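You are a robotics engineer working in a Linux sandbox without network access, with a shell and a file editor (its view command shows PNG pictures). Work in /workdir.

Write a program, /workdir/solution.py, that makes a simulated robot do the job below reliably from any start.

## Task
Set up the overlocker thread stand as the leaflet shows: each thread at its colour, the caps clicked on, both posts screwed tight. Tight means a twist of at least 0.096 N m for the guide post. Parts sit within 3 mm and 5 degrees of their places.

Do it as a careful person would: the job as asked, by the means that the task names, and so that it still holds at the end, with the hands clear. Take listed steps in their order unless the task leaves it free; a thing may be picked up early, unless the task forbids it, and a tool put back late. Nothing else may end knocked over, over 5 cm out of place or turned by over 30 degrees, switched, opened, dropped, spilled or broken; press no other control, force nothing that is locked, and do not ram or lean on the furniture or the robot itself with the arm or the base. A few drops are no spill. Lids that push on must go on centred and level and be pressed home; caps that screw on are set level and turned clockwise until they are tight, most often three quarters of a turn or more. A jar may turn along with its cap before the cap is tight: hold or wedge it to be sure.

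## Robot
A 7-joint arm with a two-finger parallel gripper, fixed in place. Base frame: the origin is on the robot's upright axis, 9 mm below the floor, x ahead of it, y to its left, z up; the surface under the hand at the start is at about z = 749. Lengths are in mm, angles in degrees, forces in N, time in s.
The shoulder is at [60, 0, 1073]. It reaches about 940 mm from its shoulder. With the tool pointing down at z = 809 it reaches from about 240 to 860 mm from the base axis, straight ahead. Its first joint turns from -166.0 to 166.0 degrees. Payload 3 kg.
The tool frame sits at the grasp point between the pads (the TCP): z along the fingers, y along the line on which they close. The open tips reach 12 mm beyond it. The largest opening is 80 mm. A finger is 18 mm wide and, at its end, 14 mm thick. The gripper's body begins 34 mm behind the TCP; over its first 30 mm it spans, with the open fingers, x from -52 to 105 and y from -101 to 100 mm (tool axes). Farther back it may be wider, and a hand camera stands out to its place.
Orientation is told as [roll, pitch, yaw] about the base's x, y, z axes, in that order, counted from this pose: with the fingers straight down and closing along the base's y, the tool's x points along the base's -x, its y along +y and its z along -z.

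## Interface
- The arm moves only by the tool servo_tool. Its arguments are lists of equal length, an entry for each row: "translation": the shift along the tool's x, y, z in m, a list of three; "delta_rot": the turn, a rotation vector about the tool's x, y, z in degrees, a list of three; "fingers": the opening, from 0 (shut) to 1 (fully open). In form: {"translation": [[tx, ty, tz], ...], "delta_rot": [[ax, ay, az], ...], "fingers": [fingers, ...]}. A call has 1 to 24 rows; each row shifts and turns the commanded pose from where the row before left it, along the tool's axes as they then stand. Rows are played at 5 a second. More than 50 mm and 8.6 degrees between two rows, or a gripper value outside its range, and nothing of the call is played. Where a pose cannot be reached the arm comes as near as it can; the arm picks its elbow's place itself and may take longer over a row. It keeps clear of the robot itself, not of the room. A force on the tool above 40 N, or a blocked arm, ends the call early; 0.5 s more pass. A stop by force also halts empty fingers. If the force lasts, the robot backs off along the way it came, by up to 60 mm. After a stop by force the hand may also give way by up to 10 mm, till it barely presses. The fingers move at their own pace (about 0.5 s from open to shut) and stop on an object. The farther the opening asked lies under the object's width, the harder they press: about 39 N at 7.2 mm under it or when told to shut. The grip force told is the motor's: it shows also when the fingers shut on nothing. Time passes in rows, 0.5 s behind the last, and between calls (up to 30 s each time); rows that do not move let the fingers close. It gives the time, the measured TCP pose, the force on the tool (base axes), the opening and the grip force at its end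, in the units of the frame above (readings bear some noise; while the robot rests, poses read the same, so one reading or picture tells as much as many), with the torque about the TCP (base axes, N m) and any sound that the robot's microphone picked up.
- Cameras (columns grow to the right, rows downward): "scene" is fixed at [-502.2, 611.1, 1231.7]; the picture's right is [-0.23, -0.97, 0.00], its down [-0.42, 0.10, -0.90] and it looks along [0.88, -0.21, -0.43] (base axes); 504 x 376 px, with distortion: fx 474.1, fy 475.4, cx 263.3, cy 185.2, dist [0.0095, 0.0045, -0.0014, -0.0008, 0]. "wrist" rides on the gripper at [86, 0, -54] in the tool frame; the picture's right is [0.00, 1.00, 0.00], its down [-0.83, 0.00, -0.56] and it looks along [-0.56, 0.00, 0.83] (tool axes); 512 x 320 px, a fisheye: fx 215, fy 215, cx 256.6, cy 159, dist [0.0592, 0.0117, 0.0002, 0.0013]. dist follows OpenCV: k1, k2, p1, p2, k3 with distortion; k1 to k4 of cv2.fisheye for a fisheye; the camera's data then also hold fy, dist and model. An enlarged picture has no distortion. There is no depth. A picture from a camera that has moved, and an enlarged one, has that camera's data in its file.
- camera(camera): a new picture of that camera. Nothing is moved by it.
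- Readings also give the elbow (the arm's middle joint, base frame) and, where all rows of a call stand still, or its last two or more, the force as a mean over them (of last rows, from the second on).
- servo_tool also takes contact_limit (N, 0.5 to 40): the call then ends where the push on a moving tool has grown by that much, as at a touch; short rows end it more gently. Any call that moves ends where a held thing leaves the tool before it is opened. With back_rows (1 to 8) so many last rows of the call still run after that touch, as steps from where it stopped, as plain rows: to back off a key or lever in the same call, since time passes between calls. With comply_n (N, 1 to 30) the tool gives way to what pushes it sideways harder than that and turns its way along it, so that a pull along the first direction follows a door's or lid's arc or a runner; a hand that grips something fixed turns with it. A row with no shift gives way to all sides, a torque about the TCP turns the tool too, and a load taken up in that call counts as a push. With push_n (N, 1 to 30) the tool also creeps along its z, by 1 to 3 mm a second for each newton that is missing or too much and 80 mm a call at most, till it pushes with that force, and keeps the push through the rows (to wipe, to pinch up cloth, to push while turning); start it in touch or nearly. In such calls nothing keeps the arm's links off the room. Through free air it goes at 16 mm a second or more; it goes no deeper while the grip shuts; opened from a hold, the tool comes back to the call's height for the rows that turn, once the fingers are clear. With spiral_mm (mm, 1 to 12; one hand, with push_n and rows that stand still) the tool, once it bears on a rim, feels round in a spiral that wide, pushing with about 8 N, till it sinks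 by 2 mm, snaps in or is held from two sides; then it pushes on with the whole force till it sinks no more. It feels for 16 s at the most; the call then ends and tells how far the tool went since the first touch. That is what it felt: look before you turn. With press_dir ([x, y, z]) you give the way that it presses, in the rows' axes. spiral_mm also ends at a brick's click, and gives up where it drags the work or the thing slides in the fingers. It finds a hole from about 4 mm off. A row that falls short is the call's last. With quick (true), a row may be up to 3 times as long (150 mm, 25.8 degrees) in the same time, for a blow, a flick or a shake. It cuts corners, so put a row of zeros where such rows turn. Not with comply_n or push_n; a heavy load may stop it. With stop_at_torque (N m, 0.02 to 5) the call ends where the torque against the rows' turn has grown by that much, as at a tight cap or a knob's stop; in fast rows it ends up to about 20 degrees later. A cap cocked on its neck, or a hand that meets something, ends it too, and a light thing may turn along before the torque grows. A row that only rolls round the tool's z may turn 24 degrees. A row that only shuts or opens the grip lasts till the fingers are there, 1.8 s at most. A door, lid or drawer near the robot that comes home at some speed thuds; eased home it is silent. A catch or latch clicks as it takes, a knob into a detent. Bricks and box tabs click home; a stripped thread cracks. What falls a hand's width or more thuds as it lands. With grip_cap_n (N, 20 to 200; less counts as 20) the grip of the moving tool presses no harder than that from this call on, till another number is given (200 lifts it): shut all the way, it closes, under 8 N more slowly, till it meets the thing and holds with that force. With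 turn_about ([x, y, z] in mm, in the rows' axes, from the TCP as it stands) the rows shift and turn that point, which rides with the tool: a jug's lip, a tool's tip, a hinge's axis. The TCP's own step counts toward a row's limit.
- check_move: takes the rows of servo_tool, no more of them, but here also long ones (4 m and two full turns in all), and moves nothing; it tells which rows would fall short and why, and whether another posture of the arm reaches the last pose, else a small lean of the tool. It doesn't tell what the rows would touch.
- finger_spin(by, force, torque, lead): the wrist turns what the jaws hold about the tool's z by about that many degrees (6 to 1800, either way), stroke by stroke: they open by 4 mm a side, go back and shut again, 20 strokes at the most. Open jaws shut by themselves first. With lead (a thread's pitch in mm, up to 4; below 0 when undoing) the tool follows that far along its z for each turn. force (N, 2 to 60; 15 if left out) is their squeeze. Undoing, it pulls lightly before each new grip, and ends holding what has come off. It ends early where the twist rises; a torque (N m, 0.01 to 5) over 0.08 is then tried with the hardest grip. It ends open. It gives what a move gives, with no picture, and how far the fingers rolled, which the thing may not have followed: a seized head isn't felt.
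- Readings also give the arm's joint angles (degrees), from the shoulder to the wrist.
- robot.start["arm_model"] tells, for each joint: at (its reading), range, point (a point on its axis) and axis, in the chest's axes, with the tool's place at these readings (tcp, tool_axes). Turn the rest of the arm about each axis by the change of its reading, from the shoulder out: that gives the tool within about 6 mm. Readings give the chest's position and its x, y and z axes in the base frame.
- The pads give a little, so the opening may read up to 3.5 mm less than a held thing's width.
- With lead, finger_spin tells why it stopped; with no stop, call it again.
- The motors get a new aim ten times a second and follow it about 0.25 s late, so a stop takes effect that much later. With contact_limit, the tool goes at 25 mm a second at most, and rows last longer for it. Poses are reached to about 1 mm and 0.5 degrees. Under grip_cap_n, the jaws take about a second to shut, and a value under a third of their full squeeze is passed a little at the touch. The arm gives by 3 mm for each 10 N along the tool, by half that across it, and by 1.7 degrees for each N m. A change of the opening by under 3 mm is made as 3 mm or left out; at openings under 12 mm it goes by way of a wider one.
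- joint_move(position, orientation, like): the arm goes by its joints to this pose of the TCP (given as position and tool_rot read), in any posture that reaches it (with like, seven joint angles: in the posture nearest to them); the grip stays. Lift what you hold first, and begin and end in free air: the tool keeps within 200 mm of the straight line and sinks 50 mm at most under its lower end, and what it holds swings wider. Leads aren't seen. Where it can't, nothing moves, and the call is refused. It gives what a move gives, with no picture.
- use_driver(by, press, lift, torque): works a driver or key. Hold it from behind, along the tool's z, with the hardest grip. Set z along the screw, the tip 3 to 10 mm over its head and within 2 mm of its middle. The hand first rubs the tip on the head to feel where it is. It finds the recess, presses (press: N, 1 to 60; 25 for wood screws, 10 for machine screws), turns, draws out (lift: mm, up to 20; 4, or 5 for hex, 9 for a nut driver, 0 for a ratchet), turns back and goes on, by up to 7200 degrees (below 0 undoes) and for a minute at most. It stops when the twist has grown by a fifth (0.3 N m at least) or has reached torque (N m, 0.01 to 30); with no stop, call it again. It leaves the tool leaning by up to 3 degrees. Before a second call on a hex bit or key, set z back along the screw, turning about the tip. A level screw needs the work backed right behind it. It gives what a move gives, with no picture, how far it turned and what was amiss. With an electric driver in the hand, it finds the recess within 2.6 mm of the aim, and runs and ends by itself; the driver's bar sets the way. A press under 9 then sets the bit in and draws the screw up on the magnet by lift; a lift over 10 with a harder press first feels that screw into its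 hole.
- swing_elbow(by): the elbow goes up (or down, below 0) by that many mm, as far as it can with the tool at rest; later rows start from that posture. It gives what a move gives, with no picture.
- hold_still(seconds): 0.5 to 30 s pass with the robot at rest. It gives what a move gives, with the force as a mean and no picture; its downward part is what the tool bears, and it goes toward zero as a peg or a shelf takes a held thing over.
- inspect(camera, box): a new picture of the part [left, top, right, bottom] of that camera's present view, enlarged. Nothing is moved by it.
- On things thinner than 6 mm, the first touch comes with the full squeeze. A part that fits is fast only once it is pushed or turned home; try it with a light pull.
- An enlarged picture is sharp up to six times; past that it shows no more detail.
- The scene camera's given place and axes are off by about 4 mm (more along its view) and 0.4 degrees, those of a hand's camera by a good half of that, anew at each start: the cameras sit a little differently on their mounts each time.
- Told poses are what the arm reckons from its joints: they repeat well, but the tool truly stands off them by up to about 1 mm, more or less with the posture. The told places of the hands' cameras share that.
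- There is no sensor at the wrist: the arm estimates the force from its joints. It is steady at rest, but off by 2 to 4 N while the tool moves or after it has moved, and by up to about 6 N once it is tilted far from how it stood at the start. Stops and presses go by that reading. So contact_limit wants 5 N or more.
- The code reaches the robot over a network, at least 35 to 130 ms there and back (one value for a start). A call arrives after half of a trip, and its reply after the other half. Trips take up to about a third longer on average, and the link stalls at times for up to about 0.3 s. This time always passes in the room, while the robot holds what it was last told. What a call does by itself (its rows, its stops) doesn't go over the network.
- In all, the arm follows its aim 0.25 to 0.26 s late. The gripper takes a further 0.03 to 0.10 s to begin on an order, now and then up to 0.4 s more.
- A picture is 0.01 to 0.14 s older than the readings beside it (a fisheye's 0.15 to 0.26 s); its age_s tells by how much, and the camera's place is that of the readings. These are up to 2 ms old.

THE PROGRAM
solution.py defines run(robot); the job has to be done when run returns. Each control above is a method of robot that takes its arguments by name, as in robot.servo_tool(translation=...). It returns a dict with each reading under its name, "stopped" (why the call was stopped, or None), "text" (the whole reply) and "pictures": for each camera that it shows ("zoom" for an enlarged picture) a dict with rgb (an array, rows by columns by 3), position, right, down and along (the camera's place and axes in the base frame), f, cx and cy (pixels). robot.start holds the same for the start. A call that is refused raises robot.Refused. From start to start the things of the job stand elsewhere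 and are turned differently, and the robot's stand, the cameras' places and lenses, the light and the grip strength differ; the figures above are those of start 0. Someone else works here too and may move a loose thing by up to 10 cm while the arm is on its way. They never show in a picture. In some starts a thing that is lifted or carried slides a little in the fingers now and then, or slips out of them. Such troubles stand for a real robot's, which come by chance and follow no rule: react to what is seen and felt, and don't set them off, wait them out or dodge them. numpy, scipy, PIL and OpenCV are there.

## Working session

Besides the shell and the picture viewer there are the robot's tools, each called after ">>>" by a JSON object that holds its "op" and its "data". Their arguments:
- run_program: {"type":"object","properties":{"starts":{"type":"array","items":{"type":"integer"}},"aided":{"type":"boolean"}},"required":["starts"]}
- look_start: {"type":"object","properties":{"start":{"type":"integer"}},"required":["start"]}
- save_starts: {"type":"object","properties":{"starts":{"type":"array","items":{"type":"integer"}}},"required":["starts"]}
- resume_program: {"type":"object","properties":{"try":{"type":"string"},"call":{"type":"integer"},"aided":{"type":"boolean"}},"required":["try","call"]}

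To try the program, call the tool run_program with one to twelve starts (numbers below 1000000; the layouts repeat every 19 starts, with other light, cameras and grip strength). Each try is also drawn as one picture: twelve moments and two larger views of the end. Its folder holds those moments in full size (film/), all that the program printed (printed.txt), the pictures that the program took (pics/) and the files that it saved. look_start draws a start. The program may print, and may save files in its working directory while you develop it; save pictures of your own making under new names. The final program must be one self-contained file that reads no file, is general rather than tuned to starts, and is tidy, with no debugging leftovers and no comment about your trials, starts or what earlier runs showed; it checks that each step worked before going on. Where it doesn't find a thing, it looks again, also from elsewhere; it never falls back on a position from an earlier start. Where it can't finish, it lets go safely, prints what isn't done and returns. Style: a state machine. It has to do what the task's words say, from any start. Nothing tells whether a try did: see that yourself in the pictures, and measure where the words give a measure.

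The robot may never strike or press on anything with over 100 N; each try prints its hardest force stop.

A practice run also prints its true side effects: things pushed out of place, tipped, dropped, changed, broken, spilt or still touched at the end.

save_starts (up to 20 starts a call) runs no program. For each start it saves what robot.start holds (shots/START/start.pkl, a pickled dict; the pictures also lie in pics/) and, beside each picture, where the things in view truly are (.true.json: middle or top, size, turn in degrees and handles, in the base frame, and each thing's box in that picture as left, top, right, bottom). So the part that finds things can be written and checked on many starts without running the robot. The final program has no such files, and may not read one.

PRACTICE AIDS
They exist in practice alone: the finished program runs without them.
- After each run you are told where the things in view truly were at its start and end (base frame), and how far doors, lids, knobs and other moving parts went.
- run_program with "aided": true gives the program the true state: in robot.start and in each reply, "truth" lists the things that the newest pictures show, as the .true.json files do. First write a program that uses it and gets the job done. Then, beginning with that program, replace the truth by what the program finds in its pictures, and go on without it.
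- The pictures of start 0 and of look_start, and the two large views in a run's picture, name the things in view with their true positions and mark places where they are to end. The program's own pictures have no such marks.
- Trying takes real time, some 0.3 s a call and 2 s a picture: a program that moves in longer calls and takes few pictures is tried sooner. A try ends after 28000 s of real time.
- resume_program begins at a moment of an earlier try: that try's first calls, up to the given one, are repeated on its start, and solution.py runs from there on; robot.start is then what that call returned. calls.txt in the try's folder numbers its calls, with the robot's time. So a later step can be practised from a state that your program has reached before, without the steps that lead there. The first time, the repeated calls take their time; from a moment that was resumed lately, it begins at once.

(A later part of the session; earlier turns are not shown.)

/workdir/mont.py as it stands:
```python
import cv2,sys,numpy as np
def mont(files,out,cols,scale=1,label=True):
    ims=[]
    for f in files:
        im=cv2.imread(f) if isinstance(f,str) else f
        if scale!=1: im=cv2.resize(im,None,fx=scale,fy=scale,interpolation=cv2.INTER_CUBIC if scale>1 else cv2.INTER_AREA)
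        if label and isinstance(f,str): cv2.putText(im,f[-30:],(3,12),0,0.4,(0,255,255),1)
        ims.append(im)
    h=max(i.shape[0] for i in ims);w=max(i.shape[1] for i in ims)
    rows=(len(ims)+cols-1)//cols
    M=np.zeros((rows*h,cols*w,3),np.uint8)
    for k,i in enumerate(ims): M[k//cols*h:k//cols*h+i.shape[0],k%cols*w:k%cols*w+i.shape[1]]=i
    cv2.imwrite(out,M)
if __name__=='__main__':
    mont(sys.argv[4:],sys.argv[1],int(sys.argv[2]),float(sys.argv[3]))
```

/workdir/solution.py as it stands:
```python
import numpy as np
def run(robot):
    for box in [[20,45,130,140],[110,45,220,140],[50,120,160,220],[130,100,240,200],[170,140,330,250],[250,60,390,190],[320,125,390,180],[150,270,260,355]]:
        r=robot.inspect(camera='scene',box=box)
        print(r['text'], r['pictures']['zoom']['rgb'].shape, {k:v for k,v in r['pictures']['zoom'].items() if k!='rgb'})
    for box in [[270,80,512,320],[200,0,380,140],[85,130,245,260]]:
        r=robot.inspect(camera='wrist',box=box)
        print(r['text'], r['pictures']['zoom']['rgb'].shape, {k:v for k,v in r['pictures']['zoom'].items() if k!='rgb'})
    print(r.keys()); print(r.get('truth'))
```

>>> {"op": "run_program", "data": {"starts": [0], "aided": true}}

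```text
start 0: the program ran to its end; ended at 1 s after 11 calls; force stops 0; side effects: none; picture: runs/002_start0/film.png
truly, at the start (base frame, mm): thread stand foot middle [347.0, 439.0, 814.0], turned 59.0 degrees; grey centring cone middle [590.0, 183.0, 773.0], turned -163.0 degrees; overlocker cone middle [147.0, 758.0, 802.0], turned -178.0 degrees; grey centring cone middle [604.0, 339.0, 770.0], turned -129.0 degrees; overlocker cone middle [230.0, 703.0, 802.0], turned 110.0 degrees; grey centring cone middle [694.0, 81.0, 773.0], turned -68.0 degrees; overlocker cone middle [271.0, 623.0, 802.0], turned -41.0 degrees; grey centring cone middle [536.0, 305.0, 767.0], turned 41.0 degrees; overlocker cone middle [136.0, 611.0, 802.0], turned 135.0 degrees; thread guide bar middle [565.0, 107.0, 768.0], turned -43.0 degrees; white spindle cap middle [25.0, 614.0, 764.0], turned 125.0 degrees; white spindle cap middle [72.0, 540.0, 764.0], turned 34.0 degrees; white spindle cap middle [110.0, 499.0, 764.0], turned -176.0 degrees; white spindle cap middle [215.0, 546.0, 764.0], turned -12.0 degrees; guide post middle [658.0, 277.0, 851.0], turned -43.0 degrees; guide post middle [731.0, 208.0, 851.0], turned -43.0 degrees
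truly, at the end (base frame, mm): thread stand foot middle [347.0, 439.0, 814.0], turned 59.0 degrees; grey centring cone middle [590.0, 183.0, 773.0], turned -163.0 degrees; overlocker cone middle [147.0, 758.0, 802.0], turned -178.0 degrees; grey centring cone middle [604.0, 339.0, 770.0], turned -129.0 degrees; overlocker cone middle [230.0, 703.0, 802.0], turned 110.0 degrees; grey centring cone middle [694.0, 81.0, 773.0], turned -68.0 degrees; overlocker cone middle [271.0, 623.0, 802.0], turned -41.0 degrees; grey centring cone middle [536.0, 305.0, 767.0], turned 41.0 degrees; overlocker cone middle [136.0, 611.0, 802.0], turned 135.0 degrees; thread guide bar middle [565.0, 107.0, 768.0], turned -43.0 degrees; white spindle cap middle [25.0, 614.0, 764.0], turned 125.0 degrees; white spindle cap middle [72.0, 540.0, 764.0], turned 34.0 degrees; white spindle cap middle [110.0, 499.0, 764.0], turned -176.0 degrees; white spindle cap middle [215.0, 546.0, 764.0], turned -12.0 degrees; guide post middle [658.0, 277.0, 851.0], turned -43.0 degrees; guide post middle [731.0, 208.0, 851.0], turned -43.0 degrees
01]), 'f': 519.0, 'cx': 539.9, 'cy': 139.5, 'age_s': 0.172}
dict_keys(['stopped', 'text', '2.41 times; it has an f, cx and cy of its own', 'truth', 'pictures'])
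[{'name': 'thread stand foot', 'centre': [347.0, 439.0, 814.0], 'size': [276.0, 124.0, 130.0], 'yaw': 59.0, 'tilt': 0, 'foot_top_z': [749.0, 879.0]}, {'name': 'grey centring cone', 'centre': [590.0, 183.0, 773.0], 'size': [31.0, 30.0, 36.0], 'yaw': -163.0, 'tilt': 0, 'foot_top_z': [755.0, 791.0]}, {'name': 'overlocker cone', 'centre': [147.0, 758.0, 802.0], 'size': [54.0, 53.0, 95.0], 'yaw': -178.0, 'tilt': 0, 'foot_top_z': [755.0, 850.0]}, {'name': 'grey centring cone', 'centre': [604.0, 339.0, 770.0], 'size': [31.0, 30.0, 36.0], 'yaw': -129.0, 'tilt': 15, 'foot_top_z': [748.0, 792.0]}, {'name': 'overlocker cone', 'centre': [230.0, 703.0, 802.0], 'size': [54.0, 53.0, 95.0], 'yaw': 110.0, 'tilt': 0, 'foot_top_z': [755.0, 850.0]}, {'name': 'grey centring cone', 'centre': [694.0, 81.0, 773.0], 'size': [31.0, 30.0, 36.0], 'yaw': -68.0, 'tilt': 0, 'foot_top_z': [755.0, 791.0]}, {'name': 'overlocker cone', 'centre': [271.0, 623.0, 802.0], 'size': [54.0, 53.0, 95.0], 'yaw': -41.0, 'tilt': 0, 'foot_top_z': [755.0, 850.0]}, {'name': 'grey centring cone', 'centre': [536.0, 305.0, 767.0], 'size': [31.0, 30.0, 36.0], 'yaw': 41.0, 'tilt': 0, 'foot_top_z': [749.0, 785.0]}, {'name': 'overlocker cone', 'centre': [136.0, 611.0, 802.0], 'size': [54.0, 53.0, 95.0], 'yaw': 135.0, 'tilt': 0, 'foot_top_z': [755.0, 850.0]}, {'name': 'thread guide bar', 'centre': [565.0, 107.0, 768.0], 'size': [216.0, 66.0, 11.0], 'yaw': -43.0, 'tilt': 0, 'foot_top_z': [763.0, 774.0]}, {'name': 'white spindle cap', 'centre': [25.0, 614.0, 764.0], 'size': [28.0, 28.0, 19.0], 'yaw': 125.0, 'tilt': 0, 'foot_top_z': [755.0, 774.0]}, {'name': 'white spindle cap', 'centre': [72.0, 540.0, 764.0], 'size': [28.0, 28.0, 19.0], 'yaw': 34.0, 'tilt': 0, 'foot_top_z': [755.0, 774.0]}, {'name': 'white spindle cap', 'centre':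 [110.0, 499.0, 764.0], 'size': [28.0, 28.0, 19.0], 'yaw': -176.0, 'tilt': 0, 'foot_top_z': [755.0, 774.0]}, {'name': 'white spindle cap', 'centre': [215.0, 546.0, 764.0], 'size': [28.0, 28.0, 19.0], 'yaw': -12.0, 'tilt': 0, 'foot_top_z': [755.0, 774.0]}, {'name': 'guide post', 'centre': [658.0, 277.0, 851.0], 'size': [18.0, 18.0, 192.0], 'yaw': -43.0, 'tilt': 0, 'foot_top_z': [755.0, 947.0]}, {'name': 'guide post', 'centre': [731.0, 208.0, 851.0], 'size': [18.0, 18.0, 192.0], 'yaw': -43.0, 'tilt': 0, 'foot_top_z': [755.0, 947.0]}]
```

```bash
cd /workdir; ls -R runs/002_start0 | head -60; head -c 2500 runs/002_start0/printed.txt; cat runs/002_start0/calls.txt; python3 mont.py pics/m1.png 2 1 $(ls runs/002_start0/pics/*zoom*.png | head -4)
```

```text
runs/002_start0:
calls.txt
film
film.png
pics
printed.txt
solution.py

runs/002_start0/film:
00_0s.png
01_0s.png
02_0s.png
03_0s.png
04_0s.png
05_0s.png
06_1s.png
07_1s.png
08_1s.png
09_1s.png
10_1s.png
11_1s.png

runs/002_start0/pics:
000_scene.json
000_scene.png
000_wrist.json
000_wrist.png
001_zoom.json
001_zoom.png
002_zoom.json
002_zoom.png
003_zoom.json
003_zoom.png
004_zoom.json
004_zoom.png
005_zoom.json
005_zoom.png
006_zoom.json
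006_zoom.png
007_zoom.json
007_zoom.png
008_zoom.json
008_zoom.png
009_zoom.json
009_zoom.png
010_zoom.json
010_zoom.png
011_zoom.json
011_zoom.png
3.98 times; it has an f, cx and cy of its own (376, 504, 3) {'position': array([-502.2,  611.1, 1231.7]), 'right': array([-0.2315, -0.9728,  0.    ]), 'down': array([-0.4197,  0.0999, -0.9021]), 'along': array([ 0.8776, -0.2089, -0.4315]), 'f': 1886.7, 'cx': 998.1, 'cy': 554.2, 'age_s': 0.095}
3.98 times; it has an f, cx and cy of its own (376, 504, 3) {'position': array([-502.2,  611.1, 1231.7]), 'right': array([-0.2315, -0.9728,  0.    ]), 'down': array([-0.4197,  0.0999, -0.9021]), 'along': array([ 0.8776, -0.2089, -0.4315]), 'f': 1886.7, 'cx': 642.2, 'cy': 554.9, 'age_s': 0.068}
3.78 times; it has an f, cx and cy of its own (376, 504, 3) {'position': array([-502.2,  611.1, 1231.7]), 'right': array([-0.2315, -0.9728,  0.    ]), 'down': array([-0.4197,  0.0999, -0.9021]), 'along': array([ 0.8776, -0.2089, -0.4315]), 'f': 1790.6, 'cx': 848.2, 'cy': 245.0, 'age_s': 0.084}
3.78 times; it has an f, cx and cy of its own (376, 504, 3) {'position': array([-502.2,  611.1, 1231.7]), 'right': array([-0.2315, -0.9728,  0.    ]), 'down': array([-0.4197,  0.0999, -0.9021]), 'along': array([ 0.8776, -0.2089, -0.4315]), 'f': 1790.6, 'cx': 547.3, 'cy': 320.4, 'age_s': 0.091}
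3.15 times; it has an f, cx and cy of its own (376, 504, 3) {'position': array([-502.2,  611.1, 1231.7]), 'right': array([-0.2315, -0.9728,  0.    ]), 'down': array([-0.4197,  0.0999, -0.9021]), 'along': array([ 0.8776, -0.2089, -0.4315]), 'f': 1493.4, 'cx': 293.7, 'cy': 157.2, 'age_s': 0.074}
2.91 times; it has an f, cx and cy of its own (376, 504, 3) {'position': array([-502.2,  611.1, 1231.7]), 'right': array([-0.2315, -0.9728,  0.    ]), 'down': array([-0.4197,  0.0999, -0.9021]), 'along': array([ 0.8776, -0.2089, -0.4315]), 'f': 1378.9, 'cx': 87.1, 'cy': 362.3, 'age_s': 0.09}
6.86 times; it has an f, cx and cy of its own (376, 504, 3) {'position': array([-502.2,  611.1, 1231.7]), 'right': array([-0.2315, -0.9728,  0.    ]), 'down': array([-0.4197,  0.0999, -0.9021]), 'along': array([ 0.8776, -0.2089, -0.4315]), 'f': 3253.0, 'cx': -377.1, 'cy': 411.6, 'age_s': 0.097}
4.44 times; it has an f, cx and cy of its own (376, 504, 3) {'position': array([-502.2,  611.1, 1231.7]), 'right': array([-0.2315, -0.9728,  0.    ]), 'down': array([-0.4197,  0.0999, -0.9021]), 'along': array([ 0.8776, -0.2089, -0.4315]), 'f': 2102.8, 'cx': 510.1, 'cy': -375.1, 'age_s': 0.08}
0.56 times; it has an f, cx and cy of its own (512, 512, 3) {'position': array([ 301.4,  405.6, 1074.8]), 'right': array([-2.e-04,  1.e+00,  1 0.0 s inspect
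2 0.1 s inspect
3 0.1 s inspect
4 0.2 s inspect
5 0.2 s inspect
6 0.3 s inspect
7 0.3 s inspect
8 0.4 s inspect
9 0.4 s inspect
10 0.5 s inspect
11 0.5 s inspect
```

View /workdir/pics/m1.png

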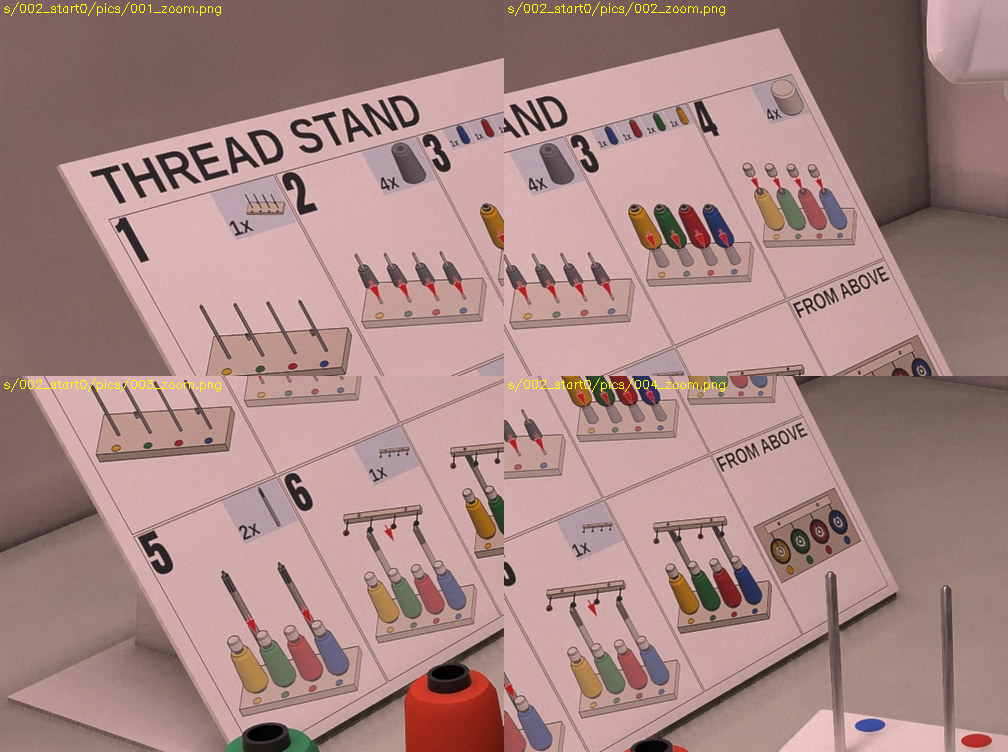

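```bash
cd /workdir; python3 mont.py pics/m1.png 3 1 $(ls runs/002_start0/pics/*zoom*.png | tail -7); sed -n 9,11p runs/002_start0/printed.txt
```

```text
0.56 times; it has an f, cx and cy of its own (512, 512, 3) {'position': array([ 301.4,  405.6, 1074.8]), 'right': array([-2.e-04,  1.e+00,  2.e-04]), 'down': array([0.8266, 0.    , 0.5629]), 'along': array([ 5.629e-01,  2.000e-04, -8.266e-01]), 'f': 119.4, 'cx': 255.8, 'cy': 255.8, 'age_s': 0.172}
2.23 times; it has an f, cx and cy of its own (512, 512, 3) {'position': array([ 301.4,  405.6, 1074.8]), 'right': array([-2.e-04,  1.e+00,  2.e-04]), 'down': array([0.8266, 0.    , 0.5629]), 'along': array([ 5.629e-01,  2.000e-04, -8.266e-01]), 'f': 478.7, 'cx': 151.2, 'cy': 509.5, 'age_s': 0.155}
2.41 times; it has an f, cx and cy of its own (512, 512, 3) {'position': array([ 301.3,  405.6, 1074.8]), 'right': array([-2.e-04,  1.e+00,  2.e-04]), 'down': array([0.8266, 0.    , 0.5628]), 'along': array([ 5.628e-01,  2.000e-04, -8.266e-01]), 'f': 519.0, 'cx': 539.9, 'cy': 139.5, 'age_s': 0.172}
```

View /workdir/pics/m1.png

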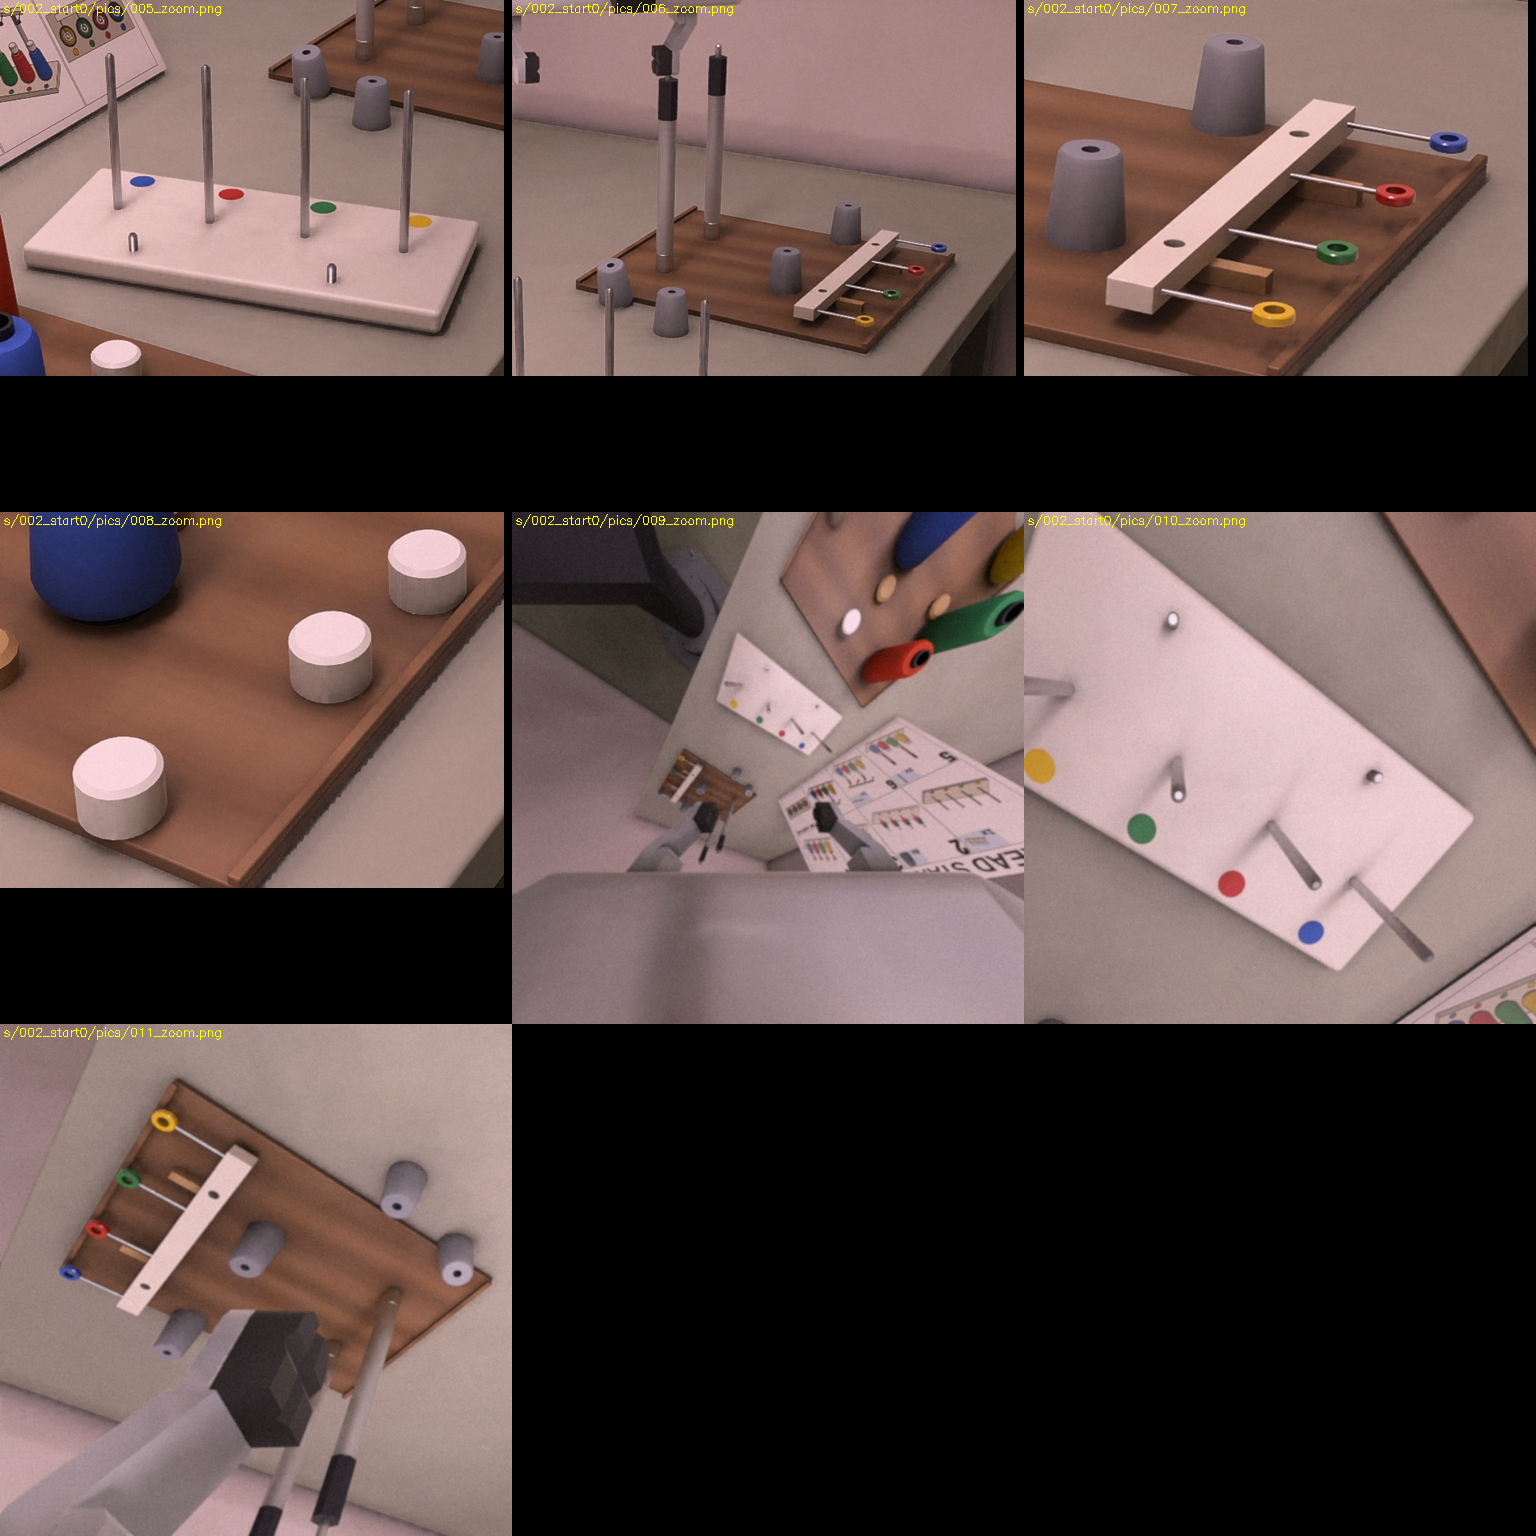

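View /workdir/runs/002_start0/film.png

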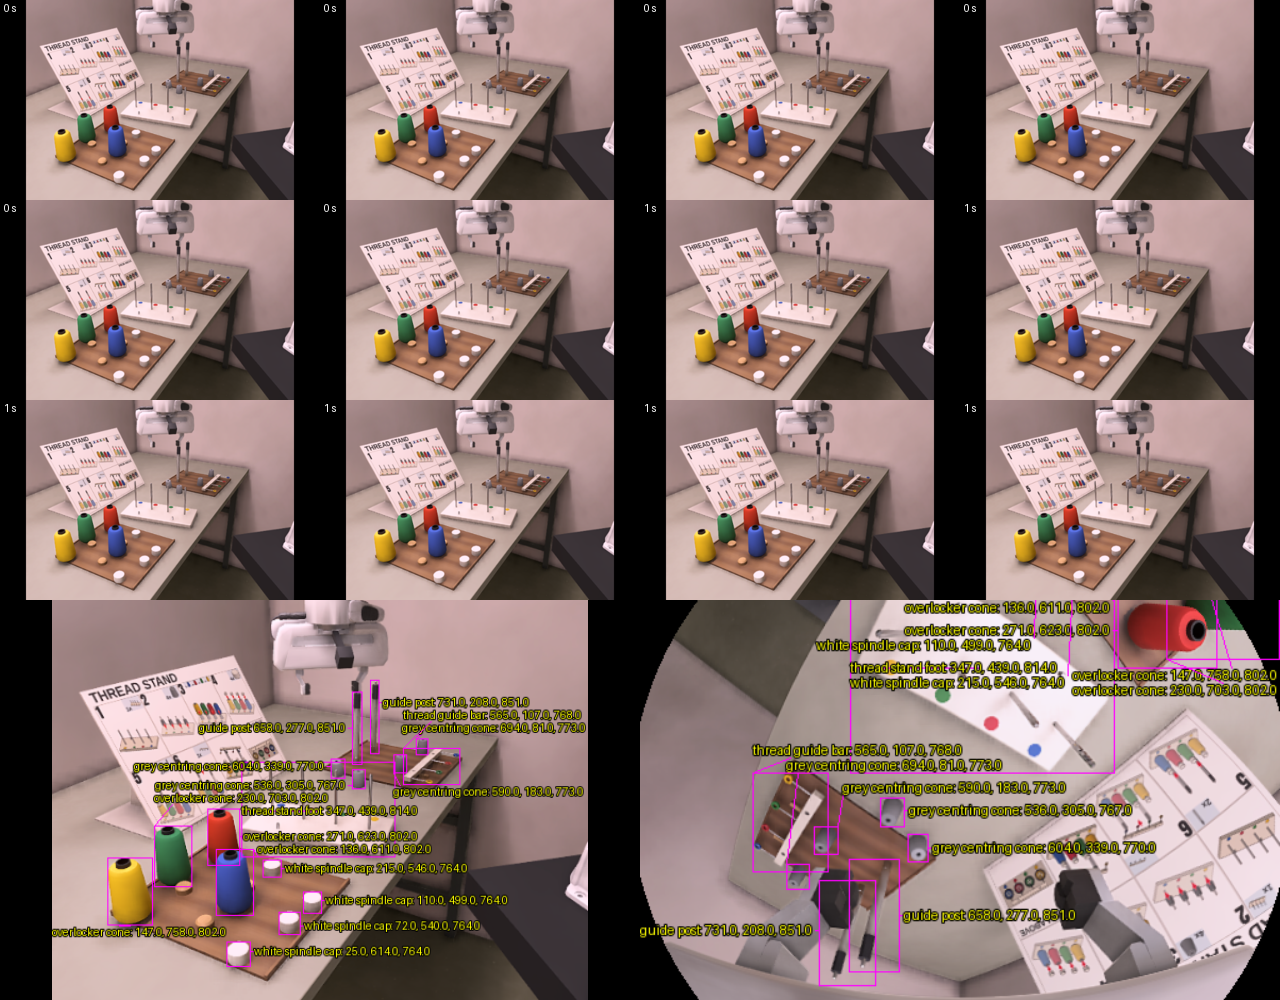

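```bash
mkdir -p /workdir/dev; cd /workdir; cat > dev/base.py <<'E'
import numpy as np, pickle, time, cv2
from scipy.spatial.transform import Rotation as Rot
R0=np.diag([-1.,1,-1])
def rot(v): return Rot.from_rotvec(v,degrees=True).as_matrix()
def Rof(r): return Rot.from_euler('xyz',r['tool_rot'],degrees=True).as_matrix()@R0
def Rt(yaw,tilt=0): return rot([0,0,yaw])@R0@rot([0,tilt,0])
CAMP=np.array([86,0,-54.]);CAMR=np.array([[0,1,0],[-.8267,0,-.5627],[-.5627,0,.8267]]).T
class A:
    def __init__(s,robot):
        s.r=robot;s.last=robot.start;s.g=1.0;s.log=[];s.truth=robot.start.get('truth')
    @property
    def p(s): return np.array(s.last['position'])
    @property
    def R(s): return Rof(s.last)
    def go(s,p=None,R=None,g=None,step=40,ang=8,extra=0,quiet=False,**kw):
        p=s.p if p is None else np.array(p,float);R=s.R if R is None else R
        if g is not None:s.g=g
        p0,R0_=s.p,s.R
        w=Rot.from_matrix(R0_.T@R).as_rotvec(degrees=True)
        n=int(max(1,np.ceil(np.linalg.norm(p-p0)/step),np.ceil(np.linalg.norm(w)/ang)))
        T=[((R0_@rot(w*i/n)).T@(p-p0)/n/1000).tolist() for i in range(n)]+[[0,0,0]]*extra
        W=[(w/n).tolist()]*n+[[0,0,0]]*extra
        t=time.time()
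        for i in range(0,len(T),24):
            s.last=s.r.servo_tool(translation=T[i:i+24],delta_rot=W[i:i+24],fingers=[s.g]*len(T[i:i+24]),**kw)
            if s.last['stopped']:break
        if 'truth' in s.last: s.truth=s.last['truth']
        if not quiet: print('go',p.round(1),'err',(s.p-p).round(2),Rot.from_matrix(s.R@R.T).as_rotvec(degrees=True).round(2),'F',s.last['force'],'M',s.last['moment'],'gap',s.last['finger_gap'],s.last['grip_force'],s.last['stopped'],'t',s.last['time'],'real %.1f'%(time.time()-t),[ (k,v) for k,v in s.last.items() if k not in KNOWN])
        return s.last
    def pix(s,X):
        c=CAMR.T@(s.R.T@(np.array(X)-s.p)-CAMP)
        r=np.hypot(c[0],c[1]);th=np.arctan2(r,c[2]);d=th*(1+.0592*th**2+.0117*th**4)
        return np.array([256.6,159])+215*d*c[:2]/r,np.linalg.norm(c)
    def zoom(s,X,rad,tag,cam='wrist'):
        if cam=='wrist':
            u,d=s.pix(X);h=max(215*rad/d,43);W,H=512,320
        else:
            P=s.r.start['pictures']['scene'];c=np.array([P['right'],P['down'],P['along']])@(np.array(X)-P['position'])
            u=np.array([P['cx'],P['cy']])+P['f']*c[:2]/c[2];h=max(P['f']*rad/c[2],31);W,H=504,376
        box=[int(max(0,u[0]-h)),int(max(0,u[1]-h)),int(min(W,u[0]+h)),int(min(H,u[1]+h))]
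        t=time.time()
        try: r=s.r.inspect(camera=cam,box=box)
        except s.r.Refused as e: print('refused',tag,box,e);return
        z=dict(r['pictures']['zoom']);z['rgb']=np.array(z['rgb'])
        s.log.append(dict(tag=tag,cam=cam,pic=z,p=s.p,R=s.R,q=s.last['joint angles'],gap=s.last['finger_gap'],box=box,truth=r.get('truth')))
        print('zoom',len(s.log)-1,tag,box,z['f'],z['cx'],z['cy'],z['rgb'].shape,'real %.1f'%(time.time()-t))
    def save(s): pickle.dump(s.log,open('log.pkl','wb'))
    def things(s,name): return [t for t in s.truth if name in t['name']]
KNOWN={'stopped','text','time','position','tool_rot','force','moment','finger_gap','grip_force','joint angles','elbow','chest position','chest axes','pictures','truth'}
E
cat dev/base.py > solution.py; cat >> solution.py <<'E'
def campose(X,yaw,dist,tilt=0,off=20):
    R=Rt(yaw,tilt); d=R@np.array([-np.sin(np.radians(off)),0,np.cos(np.radians(off))])
    return np.array(X)-dist*d-R@CAMP,R
def run(robot):
    a=A(robot)
    F=np.array([347,439,780.])
    r=a.go([330,380,1030],Rt(0));print(r['text']);print(type(r['pictures']),list(r['pictures']))
    t=time.time();x=[np.array(v['rgb']).shape for v in r['pictures'].values()];print(x,time.time()-t)
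    a.go();a.go();a.go([330,380,1030],Rt(0));a.go([330.5,380,1030],Rt(0));a.go([331,380,1030],Rt(0),extra=3)
    for g in (1,.5,0.2,0):
        a.go(g=g,extra=2)
        for sy in ((-1,1) if g>.3 else (0,)): a.zoom(a.p+a.R@[0,sy*(40*g+5),0],25,'finger')
    a.go(g=1)
    for yaw,dist,tilt in [(0,290,0),(-50,290,0),(50,290,0),(100,290,0),(150,290,0),(200,290,0),(230,290,20),(230,270,40),(150,240,0),(50,240,0),(50,380,0),(50,290,20),(50,290,-15)]:
        p,R=campose(F,yaw,dist,tilt,26)
        a.go(p,R,extra=1);print(a.last['joint angles'])
        a.zoom(F,135,'foot')
    a.go([300,400,1000],Rt(-14))
    a.zoom(a.p+[0,0,70],130,'hand','scene');a.zoom(a.p+[0,0,20],60,'hand','scene')
    a.go([300,400,1000],Rt(76))
    a.zoom(a.p+[0,0,70],130,'hand','scene');a.zoom(a.p+[0,0,150],250,'hand','scene')
    a.go([300,400,1120],Rt(75.3))
    a.zoom(a.p+[0,0,50],130,'hand','scene')
    print(robot.check_move(translation=[[-.7,0,0]],delta_rot=[[0,0,0]],fingers=[1]))
    a.save()
E
```

```text
(no output)
```

>>> {"op": "run_program", "data": {"starts": [0]}}

```text
start 0: the program ran to its end; ended at 47 s after 52 calls; force stops 0; side effects: none; picture: runs/003_start0/film.png
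truly, at the start (base frame, mm): thread stand foot middle [347.0, 439.0, 814.0], turned 59.0 degrees; grey centring cone middle [590.0, 183.0, 773.0], turned -163.0 degrees; overlocker cone middle [147.0, 758.0, 802.0], turned -178.0 degrees; grey centring cone middle [604.0, 339.0, 770.0], turned -129.0 degrees; overlocker cone middle [230.0, 703.0, 802.0], turned 110.0 degrees; grey centring cone middle [694.0, 81.0, 773.0], turned -68.0 degrees; overlocker cone middle [271.0, 623.0, 802.0], turned -41.0 degrees; grey centring cone middle [536.0, 305.0, 767.0], turned 41.0 degrees; overlocker cone middle [136.0, 611.0, 802.0], turned 135.0 degrees; thread guide bar middle [565.0, 107.0, 768.0], turned -43.0 degrees; white spindle cap middle [25.0, 614.0, 764.0], turned 125.0 degrees; white spindle cap middle [72.0, 540.0, 764.0], turned 34.0 degrees; white spindle cap middle [110.0, 499.0, 764.0], turned -176.0 degrees; white spindle cap middle [215.0, 546.0, 764.0], turned -12.0 degrees; guide post middle [658.0, 277.0, 851.0], turned -43.0 degrees; guide post middle [731.0, 208.0, 851.0], turned -43.0 degrees
truly, at the end (base frame, mm): thread stand foot middle [347.0, 439.0, 814.0], turned 59.0 degrees; grey centring cone middle [590.0, 183.0, 773.0], turned -163.0 degrees; overlocker cone middle [147.0, 758.0, 802.0], turned -178.0 degrees; grey centring cone middle [604.0, 339.0, 770.0], turned -129.0 degrees; overlocker cone middle [230.0, 703.0, 802.0], turned 110.0 degrees; grey centring cone middle [694.0, 81.0, 773.0], turned -68.0 degrees; overlocker cone middle [271.0, 623.0, 802.0], turned -41.0 degrees; grey centring cone middle [536.0, 305.0, 767.0], turned 41.0 degrees; overlocker cone middle [136.0, 611.0, 802.0], turned 135.0 degrees; thread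 guide bar middle [565.0, 107.0, 768.0], turned -43.0 degrees; white spindle cap middle [25.0, 614.0, 764.0], turned 125.0 degrees; white spindle cap middle [72.0, 540.0, 764.0], turned 34.0 degrees; white spindle cap middle [110.0, 499.0, 764.0], turned -176.0 degrees; white spindle cap middle [215.0, 546.0, 764.0], turned -12.0 degrees; guide post middle [658.0, 277.0, 851.0], turned -43.0 degrees; guide post middle [731.0, 208.0, 851.0], turned -43.0 degrees
0.01] gap 80.0 0.0 None t 35.2 real 1.4 [("joints allow a turn about the tool's z of", [100.0, -250.0])]
[5.6, 5.6, 51.5, 135.4, -7.1, 41.0, 12.2]
zoom 15 foot [135, 6, 377, 248] 353.1 257.4 333.5 (512, 512, 3) real 0.5
go [ 295.2  377.3 1067.5] err [-0.3   0.33 -0.24] [0.19 0.23 0.1 ] F [-0.8, -0.2, -0.9] M [-0.07, 0.0, 0.06] gap 80.0 0.2 None t 36.8 real 0.7 [("joints allow a turn about the tool's z of", [70.0, -210.0])]
[9.6, -24.9, 45.0, 137.4, 20.0, 62.3, -8.0]
zoom 16 foot [178, 51, 331, 204] 645.1 263.3 366.0 (512, 512, 3) real 0.4
go [367.6 463.5 988.3] err [ 1.11 -0.94 -0.05] [-0.26 -0.15 -0.3 ] F [-0.4, -0.8, -0.1] M [-0.02, 0.07, 0.1] gap 80.0 0.2 None t 38.4 real 0.7 [("joints allow a turn about the tool's z of", [110.0, -250.0])]
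[11.2, 26.4, 50.8, 103.9, -16.4, 79.8, 18.7]
zoom 17 foot [158, 28, 358, 228] 462.3 251.7 342.5 (512, 512, 3) real 0.4
go [287.1 367.6 969. ] err [-0.58  0.1  -0.06] [0.06 0.07 0.23] F [-0.4, 0.2, 1.6] M [-0.24, 0.03, 0.09] gap 80.0 0.0 None t 40.2 real 0.8 [("joints allow a turn about the tool's z of", [90.0, -220.0])]
[13.3, -22.7, 50.5, 156.4, 32.1, 26.9, -13.8]
zoom 18 foot [155, 28, 355, 228] 462.3 260.4 342.6 (512, 512, 3) real 0.5
go [ 300.  400. 1000.] err [ 0.2 -0.4  0.3] [ 0.12  0.07 -0.4 ] F [-0.4, 0.4, 0.0] M [-0.31, -0.08, 0.09] gap 80.0 0.1 None t 42.5 real 1.0 [("joints allow a turn about the tool's z of", [30.0, -280.0])]
zoom 19 hand [199, 0, 350, 137] 1311.5 220.9 509.2 (376, 504, 3) real 0.5
zoom 20 hand [240, 56, 308, 124] 2640.8 192.2 716.1 (376, 504, 3) real 0.3
go [ 300.  400. 1000.] err [0.5 0.1 0.1] [-0.19  0.05  0.4 ] F [-1.7, -0.4, 0.7] M [0.0, -0.15, 0.1] gap 80.0 0.1 None t 45.6 real 1.2 [("joints allow a turn about the tool's z of", [120.0, -190.0])]
zoom 21 hand [199, 0, 349, 137] 1311.5 222.2 509.2 (376, 504, 3) real 0.3
zoom 22 hand [123, 0, 426, 164] 789.3 233.1 326.5 (376, 504, 3) real 0.3
go [ 300.  400. 1120.] err [-0.7 -0.4  0.3] [ 0.07 -0.12 -0.  ] F [-0.6, 0.0, 0.1] M [-0.04, 0.07, -0.03] gap 80.0 0.1 None t 46.8 real 0.5 [("joints allow a turn about the tool's z of", [70.0, -190.0])]
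zoom 23 hand [196, 0, 355, 79] 1505.1 213.1 622.6 (376, 504, 3) real 0.3
{'stopped': None, 'text': 'would fall short: row 1 (row 1: the arm is stretched; short by 398.0 mm and 0.0 degrees; no clear posture reaches the last pose from here)', 'would fall short': 'row 1 (row 1: the arm is stretched; short by 398.0 mm and 0.0 degrees; no clear posture reaches the last pose from here)', 'pictures': {}}
```

```bash
cd /workdir; cat runs/003*/printed.txt; ls runs/003* runs/003*/pics | head -30
```

```text
go [ 330.  380. 1030.] err [-0.6 -0.1  0. ] [ 0.1 -0.1 -0.1] F [-0.3, -1.3, -0.7] M [0.17, 0.08, 0.02] gap 80.0 0.1 None t 0.9 real 0.5 [("joints allow a turn about the tool's z of", [70.0, -270.0])]
time: 0.9
position: [329.4, 379.9, 1030.0]
tool_rot: [0.1, -0.1, -0.1]
force: [-0.3, -1.3, -0.7]
moment: [0.17, 0.08, 0.02]
finger_gap: 80.0
grip_force: 0.1
joint angles: [51.9, -11.2, 2.7, 137.7, 0.6, 53.3, 54.3]
elbow: [69.1, 18.0, 1399.1]
joints allow a turn about the tool's z of: [70.0, -270.0]
chest position: [-0.1, 0.0, 1073.0]
chest axes: [[1.0, 0.0, 0.0], [0.0, 1.0, 0.0], [0.0, 0.0, 1.0]]
<class 'dict'> []
[] 2.1457672119140625e-06
go [ 329.4  379.9 1030. ] err [0.5 0.2 0. ] [-0.1  0.1  0.1] F [-0.5, -0.9, -0.4] M [0.12, 0.02, 0.03] gap 80.0 0.1 None t 1.7 real 0.4 [('mean force', [-0.51, -0.92, -0.34]), ("joints allow a turn about the tool's z of", [70.0, -270.0])]
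go [ 329.9  380.1 1030. ] err [0. 0. 0.] [0. 0. 0.] F [-0.6, -0.9, -0.3] M [0.12, 0.02, 0.03] gap 80.0 0.1 None t 2.4 real 0.4 [('mean force', [-0.55, -0.88, -0.36]), ("joints allow a turn about the tool's z of", [70.0, -270.0])]
go [ 330.  380. 1030.] err [-0.1  0.1  0. ] [0. 0. 0.] F [-0.5, -0.9, -0.4] M [0.11, 0.02, 0.02] gap 80.0 0.0 None t 3.2 real 0.4 [("joints allow a turn about the tool's z of", [70.0, -270.0])]
go [ 330.5  380.  1030. ] err [ 0.5  0.  -0.1] [0. 0. 0.] F [-0.7, -0.4, -0.8] M [0.06, 0.01, 0.04] gap 80.0 0.0 None t 3.9 real 0.4 [("joints allow a turn about the tool's z of", [70.0, -270.0])]
go [ 331.  380. 1030.] err [-0.1  0.  -0.1] [0. 0. 0.] F [-0.6, -0.4, -0.7] M [0.05, 0.01, 0.03] gap 80.0 0.1 None t 5.2 real 0.6 [('mean force', [-0.65, -0.39, -0.77]), ("joints allow a turn about the tool's z of", [70.0, -270.0])]
go [ 330.9  380.  1029.9] err [0. 0. 0.] [0. 0. 0.] F [-0.7, -0.4, -0.8] M [0.05, 0.01, 0.03] gap 80.0 0.1 None t 6.4 real 0.7 [('mean force', [-0.66, -0.38, -0.75]), ("joints allow a turn about the tool's z of", [70.0, -270.0])]
zoom 0 finger [114, 195, 210, 292] 808.3 690.6 -135.3 (512, 512, 3) real 0.5
zoom 1 finger [302, 195, 399, 292] 803.4 -173.4 -132.7 (512, 512, 3) real 0.4
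go [ 330.9  380.  1029.9] err [0. 0. 0.] [0. 0. 0.] F [-0.7, -0.4, -0.8] M [0.05, 0.01, 0.03] gap 40.0 0.1 None t 7.8 real 0.6 [('mean force', [-0.67, -0.39, -0.77]), ("joints allow a turn about the tool's z of", [70.0, -270.0])]
zoom 2 finger [151, 195, 253, 298] 826.3 510.2 -139.5 (512, 512, 3) real 0.4
zoom 3 finger [259, 195, 362, 298] 827.1 4.2 -139.6 (512, 512, 3) real 0.4
go [ 330.9  380.  1029.9] err [0. 0. 0.] [0. 0. 0.] F [-0.7, -0.4, -0.7] M [0.05, 0.01, 0.04] gap 16.1 0.1 None t 9.3 real 0.6 [('mean force', [-0.68, -0.39, -0.73]), ("joints allow a turn about the tool's z of", [70.0, -270.0])]
zoom 4 finger [203, 195, 309, 301] 859.3 258.7 -145.1 (512, 512, 3) real 0.4
go [ 330.9  380.  1029.9] err [0. 0. 0.] [0. 0. 0.] F [-0.6, -0.4, -0.7] M [0.05, 0.01, 0.04] gap 0.0 30.1 None t 10.7 real 0.6 [('mean force', [-0.66, -0.38, -0.71]), ("joints allow a turn about the tool's z of", [70.0, -270.0])]
zoom 5 finger [203, 195, 309, 301] 859.3 258.7 -145.1 (512, 512, 3) real 0.5
go [ 330.9  380.  1029.9] err [0. 0. 0.] [0. 0. 0.] F [-0.7, -0.4, -0.7] M [0.05, 0.01, 0.04] gap 80.0 0.0 None t 11.9 real 0.5 [('mean force', [-0.66, -0.38, -0.71]), ("joints allow a turn about the tool's z of", [70.0, -270.0])]
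go [305.9 439.  986.7] err [-0.67  0.   -0.15] [0. 0. 0.] F [-0.4, 0.2, 0.1] M [0.03, 0.02, -0.02] gap 80.0 0.0 None t 13.0 real 0.5 [("joints allow a turn about the tool's z of", [50.0, -270.0])]
[54.1, -1.3, 6.7, 133.6, 0.2, 47.8, 60.7]
zoom 6 foot [156, 28, 356, 228] 462.3 257.6 342.3 (512, 512, 3) real 0.5
go [320.6 470.5 986.7] err [ 0.24 -0.21  0.55] [ 0.14 -0.01 -0.  ] F [-1.1, -0.7, -0.7] M [-0.06, -0.01, 0.12] gap 80.0 0.0 None t 15.2 real 1.0 [("joints allow a turn about the tool's z of", [0.0, -320.0])]
[53.9, 4.1, 7.2, 126.7, -0.6, 49.1, 111.4]
zoom 7 foot [156, 27, 356, 227] 461.3 257.6 345.0 (512, 512, 3) real 0.5
go [320.6 407.5 986.7] err [0.24 0.41 0.35] [ 0.09 -0.21 -0.1 ] F [-0.5, 2.2, 0.3] M [-0.36, 0.03, 0.01] gap 80.0 0.0 None t 18.6 real 1.5 [("joints allow a turn about the tool's z of", [110.0, -210.0])]
[50.4, -4.5, 7.0, 137.3, 0.6, 47.0, 7.0]
zoom 8 foot [156, 26, 356, 227] 460.4 257.6 346.4 (512, 512, 3) real 0.6
go [354.1 398.5 986.7] err [ 0.26 -0.4  -0.65] [-0.2  -0.04  0.2 ] F [-0.2, 0.8, 1.3] M [-0.09, 0.15, 0.15] gap 80.0 0.2 None t 20.8 real 1.0 [("joints allow a turn about the tool's z of", [160.0, -160.0])]
[49.3, -2.5, 4.3, 135.0, 0.1, 47.6, -46.7]
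zoom 9 foot [156, 28, 356, 229] 462.3 257.6 341.1 (512, 512, 3) real 0.6
go [382.6 418.4 986.7] err [0.28 0.06 0.55] [-0.02  0.36 -0.1 ] F [-1.5, -0.6, -0.2] M [0.03, -0.07, 0.1] gap 80.0 0.1 None t 23.0 real 0.9 [("joints allow a turn about the tool's z of", [210.0, -110.0])]
[47.8, 2.8, 4.5, 128.3, 0.1, 49.2, -97.7]
zoom 10 foot [156, 27, 356, 227] 461.3 257.6 345.0 (512, 512, 3) real 0.5
go [385.6 453.1 986.7] err [ 0.05 -0.07 -0.75] [0. 0. 0.] F [-0.2, 0.6, 0.3] M [-0.05, 0.08, 0.1] gap 80.0 0.0 None t 25.2 real 0.9 [("joints allow a turn about the tool's z of", [260.0, -60.0])]
[52.1, 7.4, 2.2, 122.5, -0.4, 50.2, -145.4]
zoom 11 foot [156, 27, 356, 228] 461.3 257.6 343.6 (512, 512, 3) real 0.7
go [326.4 414.5 988.3] err [-0.51 -0.26  0.35] [ 0.11 -0.34  0.23] F [-1.6, 0.2, -0.7] M [-0.22, -0.06, 0.04] gap 80.0 0.0 None t 26.9 real 0.9 [("joints allow a turn about the tool's z of", [320.0, -40.0])]
[53.5, -9.0, 3.8, 149.8, -6.2, 19.2, -167.5]
zoom 12 foot [156, 28, 356, 228] 462.3 257.6 342.3 (512, 512, 3) real 0.5
go [285.  365.1 945.3] err [-0.48 -0.19  0.37] [ 0.12  0.3  -0.24] F [-1.6, -0.3, -0.3] M [-0.22, 0.13, -0.24] gap 80.0 0.1 None t 28.8 real 0.9 [("joints allow a turn about the tool's z of", [310.0, -50.0])]
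[-5.7, -15.8, 62.3, 170.3, -17.9, -23.9, -149.8]
zoom 13 foot [149, 20, 364, 234] 418.8 256.1 340.1 (512, 512, 3) real 0.5
go [363.6 429.4 941.7] err [0.56 0.2  0.09] [-0.26  0.15 -0.  ] F [-0.7, -0.6, 0.9] M [0.03, 0.01, 0.14] gap 80.0 0.0 None t 31.8 real 1.4 [("joints allow a turn about the tool's z of", [210.0, -150.0])]
[-7.9, 15.2, 63.2, 130.1, -19.4, 44.8, -81.5]
zoom 14 foot [135, 7, 377, 249] 353.8 257.4 331.1 (512, 512, 3) real 0.6
go [334.7 424.3 941.7] err [-0.35  0.02  0.29] [ 0.18 -0.41  0.1 ] F [-1.5, 0.1, 0.8] M [-0.07, -0.17, 0.01] gap 80.0 0.0 None t 35.2 real 1.4 [("joints allow a turn about the tool's z of", [100.0, -250.0])]
[5.6, 5.6, 51.5, 135.4, -7.1, 41.0, 12.2]
zoom 15 foot [135, 6, 377, 248] 353.1 257.4 333.5 (512, 512, 3) real 0.5
go [ 295.2  377.3 1067.5] err [-0.3   0.33 -0.24] [0.19 0.23 0.1 ] F [-0.8, -0.2, -0.9] M [-0.07, 0.0, 0.06] gap 80.0 0.2 None t 36.8 real 0.7 [("joints allow a turn about the tool's z of", [70.0, -210.0])]
[9.6, -24.9, 45.0, 137.4, 20.0, 62.3, -8.0]
zoom 16 foot [178, 51, 331, 204] 645.1 263.3 366.0 (512, 512, 3) real 0.4
go [367.6 463.5 988.3] err [ 1.11 -0.94 -0.05] [-0.26 -0.15 -0.3 ] F [-0.4, -0.8, -0.1] M [-0.02, 0.07, 0.1] gap 80.0 0.2 None t 38.4 real 0.7 [("joints allow a turn about the tool's z of", [110.0, -250.0])]
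[11.2, 26.4, 50.8, 103.9, -16.4, 79.8, 18.7]
zoom 17 foot [158, 28, 358, 228] 462.3 251.7 342.5 (512, 512, 3) real 0.4
go [287.1 367.6 969. ] err [-0.58  0.1  -0.06] [0.06 0.07 0.23] F [-0.4, 0.2, 1.6] M [-0.24, 0.03, 0.09] gap 80.0 0.0 None t 40.2 real 0.8 [("joints allow a turn about the tool's z of", [90.0, -220.0])]
[13.3, -22.7, 50.5, 156.4, 32.1, 26.9, -13.8]
zoom 18 foot [155, 28, 355, 228] 462.3 260.4 342.6 (512, 512, 3) real 0.5
go [ 300.  400. 1000.] err [ 0.2 -0.4  0.3] [ 0.12  0.07 -0.4 ] F [-0.4, 0.4, 0.0] M [-0.31, -0.08, 0.09] gap 80.0 0.1 None t 42.5 real 1.0 [("joints allow a turn about the tool's z of", [30.0, -280.0])]
zoom 19 hand [199, 0, 350, 137] 1311.5 220.9 509.2 (376, 504, 3) real 0.5
zoom 20 hand [240, 56, 308, 124] 2640.8 192.2 716.1 (376, 504, 3) real 0.3
go [ 300.  400. 1000.] err [0.5 0.1 0.1] [-0.19  0.05  0.4 ] F [-1.7, -0.4, 0.7] M [0.0, -0.15, 0.1] gap 80.0 0.1 None t 45.6 real 1.2 [("joints allow a turn about the tool's z of", [120.0, -190.0])]
zoom 21 hand [199, 0, 349, 137] 1311.5 222.2 509.2 (376, 504, 3) real 0.3
zoom 22 hand [123, 0, 426, 164] 789.3 233.1 326.5 (376, 504, 3) real 0.3
go [ 300.  400. 1120.] err [-0.7 -0.4  0.3] [ 0.07 -0.12 -0.  ] F [-0.6, 0.0, 0.1] M [-0.04, 0.07, -0.03] gap 80.0 0.1 None t 46.8 real 0.5 [("joints allow a turn about the tool's z of", [70.0, -190.0])]
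zoom 23 hand [196, 0, 355, 79] 1505.1 213.1 622.6 (376, 504, 3) real 0.3
{'stopped': None, 'text': 'would fall short: row 1 (row 1: the arm is stretched; short by 398.0 mm and 0.0 degrees; no clear posture reaches the last pose from here)', 'would fall short': 'row 1 (row 1: the arm is stretched; short by 398.0 mm and 0.0 degrees; no clear posture reaches the last pose from here)', 'pictures': {}}
runs/003_start0:
calls.txt
film
film.png
log.pkl
pics
printed.txt
solution.py

runs/003_start0/pics:
000_scene.json
000_scene.png
000_wrist.json
000_wrist.png
009_zoom.json
009_zoom.png
010_zoom.json
010_zoom.png
012_zoom.json
012_zoom.png
013_zoom.json
013_zoom.png
015_zoom.json
015_zoom.png
018_zoom.json
018_zoom.png
021_zoom.json
021_zoom.png
023_zoom.json
023_zoom.png
```

```bash
cd /workdir; cat > dev/show.py <<'E'
import sys,pickle,glob,cv2
sys.path.insert(0,'/workdir')
from mont import mont
L=pickle.load(open(glob.glob(f'/workdir/runs/{sys.argv[1]}*/log.pkl')[0],'rb'))
ims=[]
for i in sys.argv[4:]:
    im=L[int(i)]['pic']['rgb'][:,:,::-1].copy();cv2.putText(im,i,(3,14),0,0.5,(0,255,255),1);ims.append(im)
mont(ims,'/workdir/pics/m1.png',int(sys.argv[2]),float(sys.argv[3]))
E
python3 dev/show.py 003 3 1 0 4 5 19 20 21 22 23 8
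```

```text
(no output)
```

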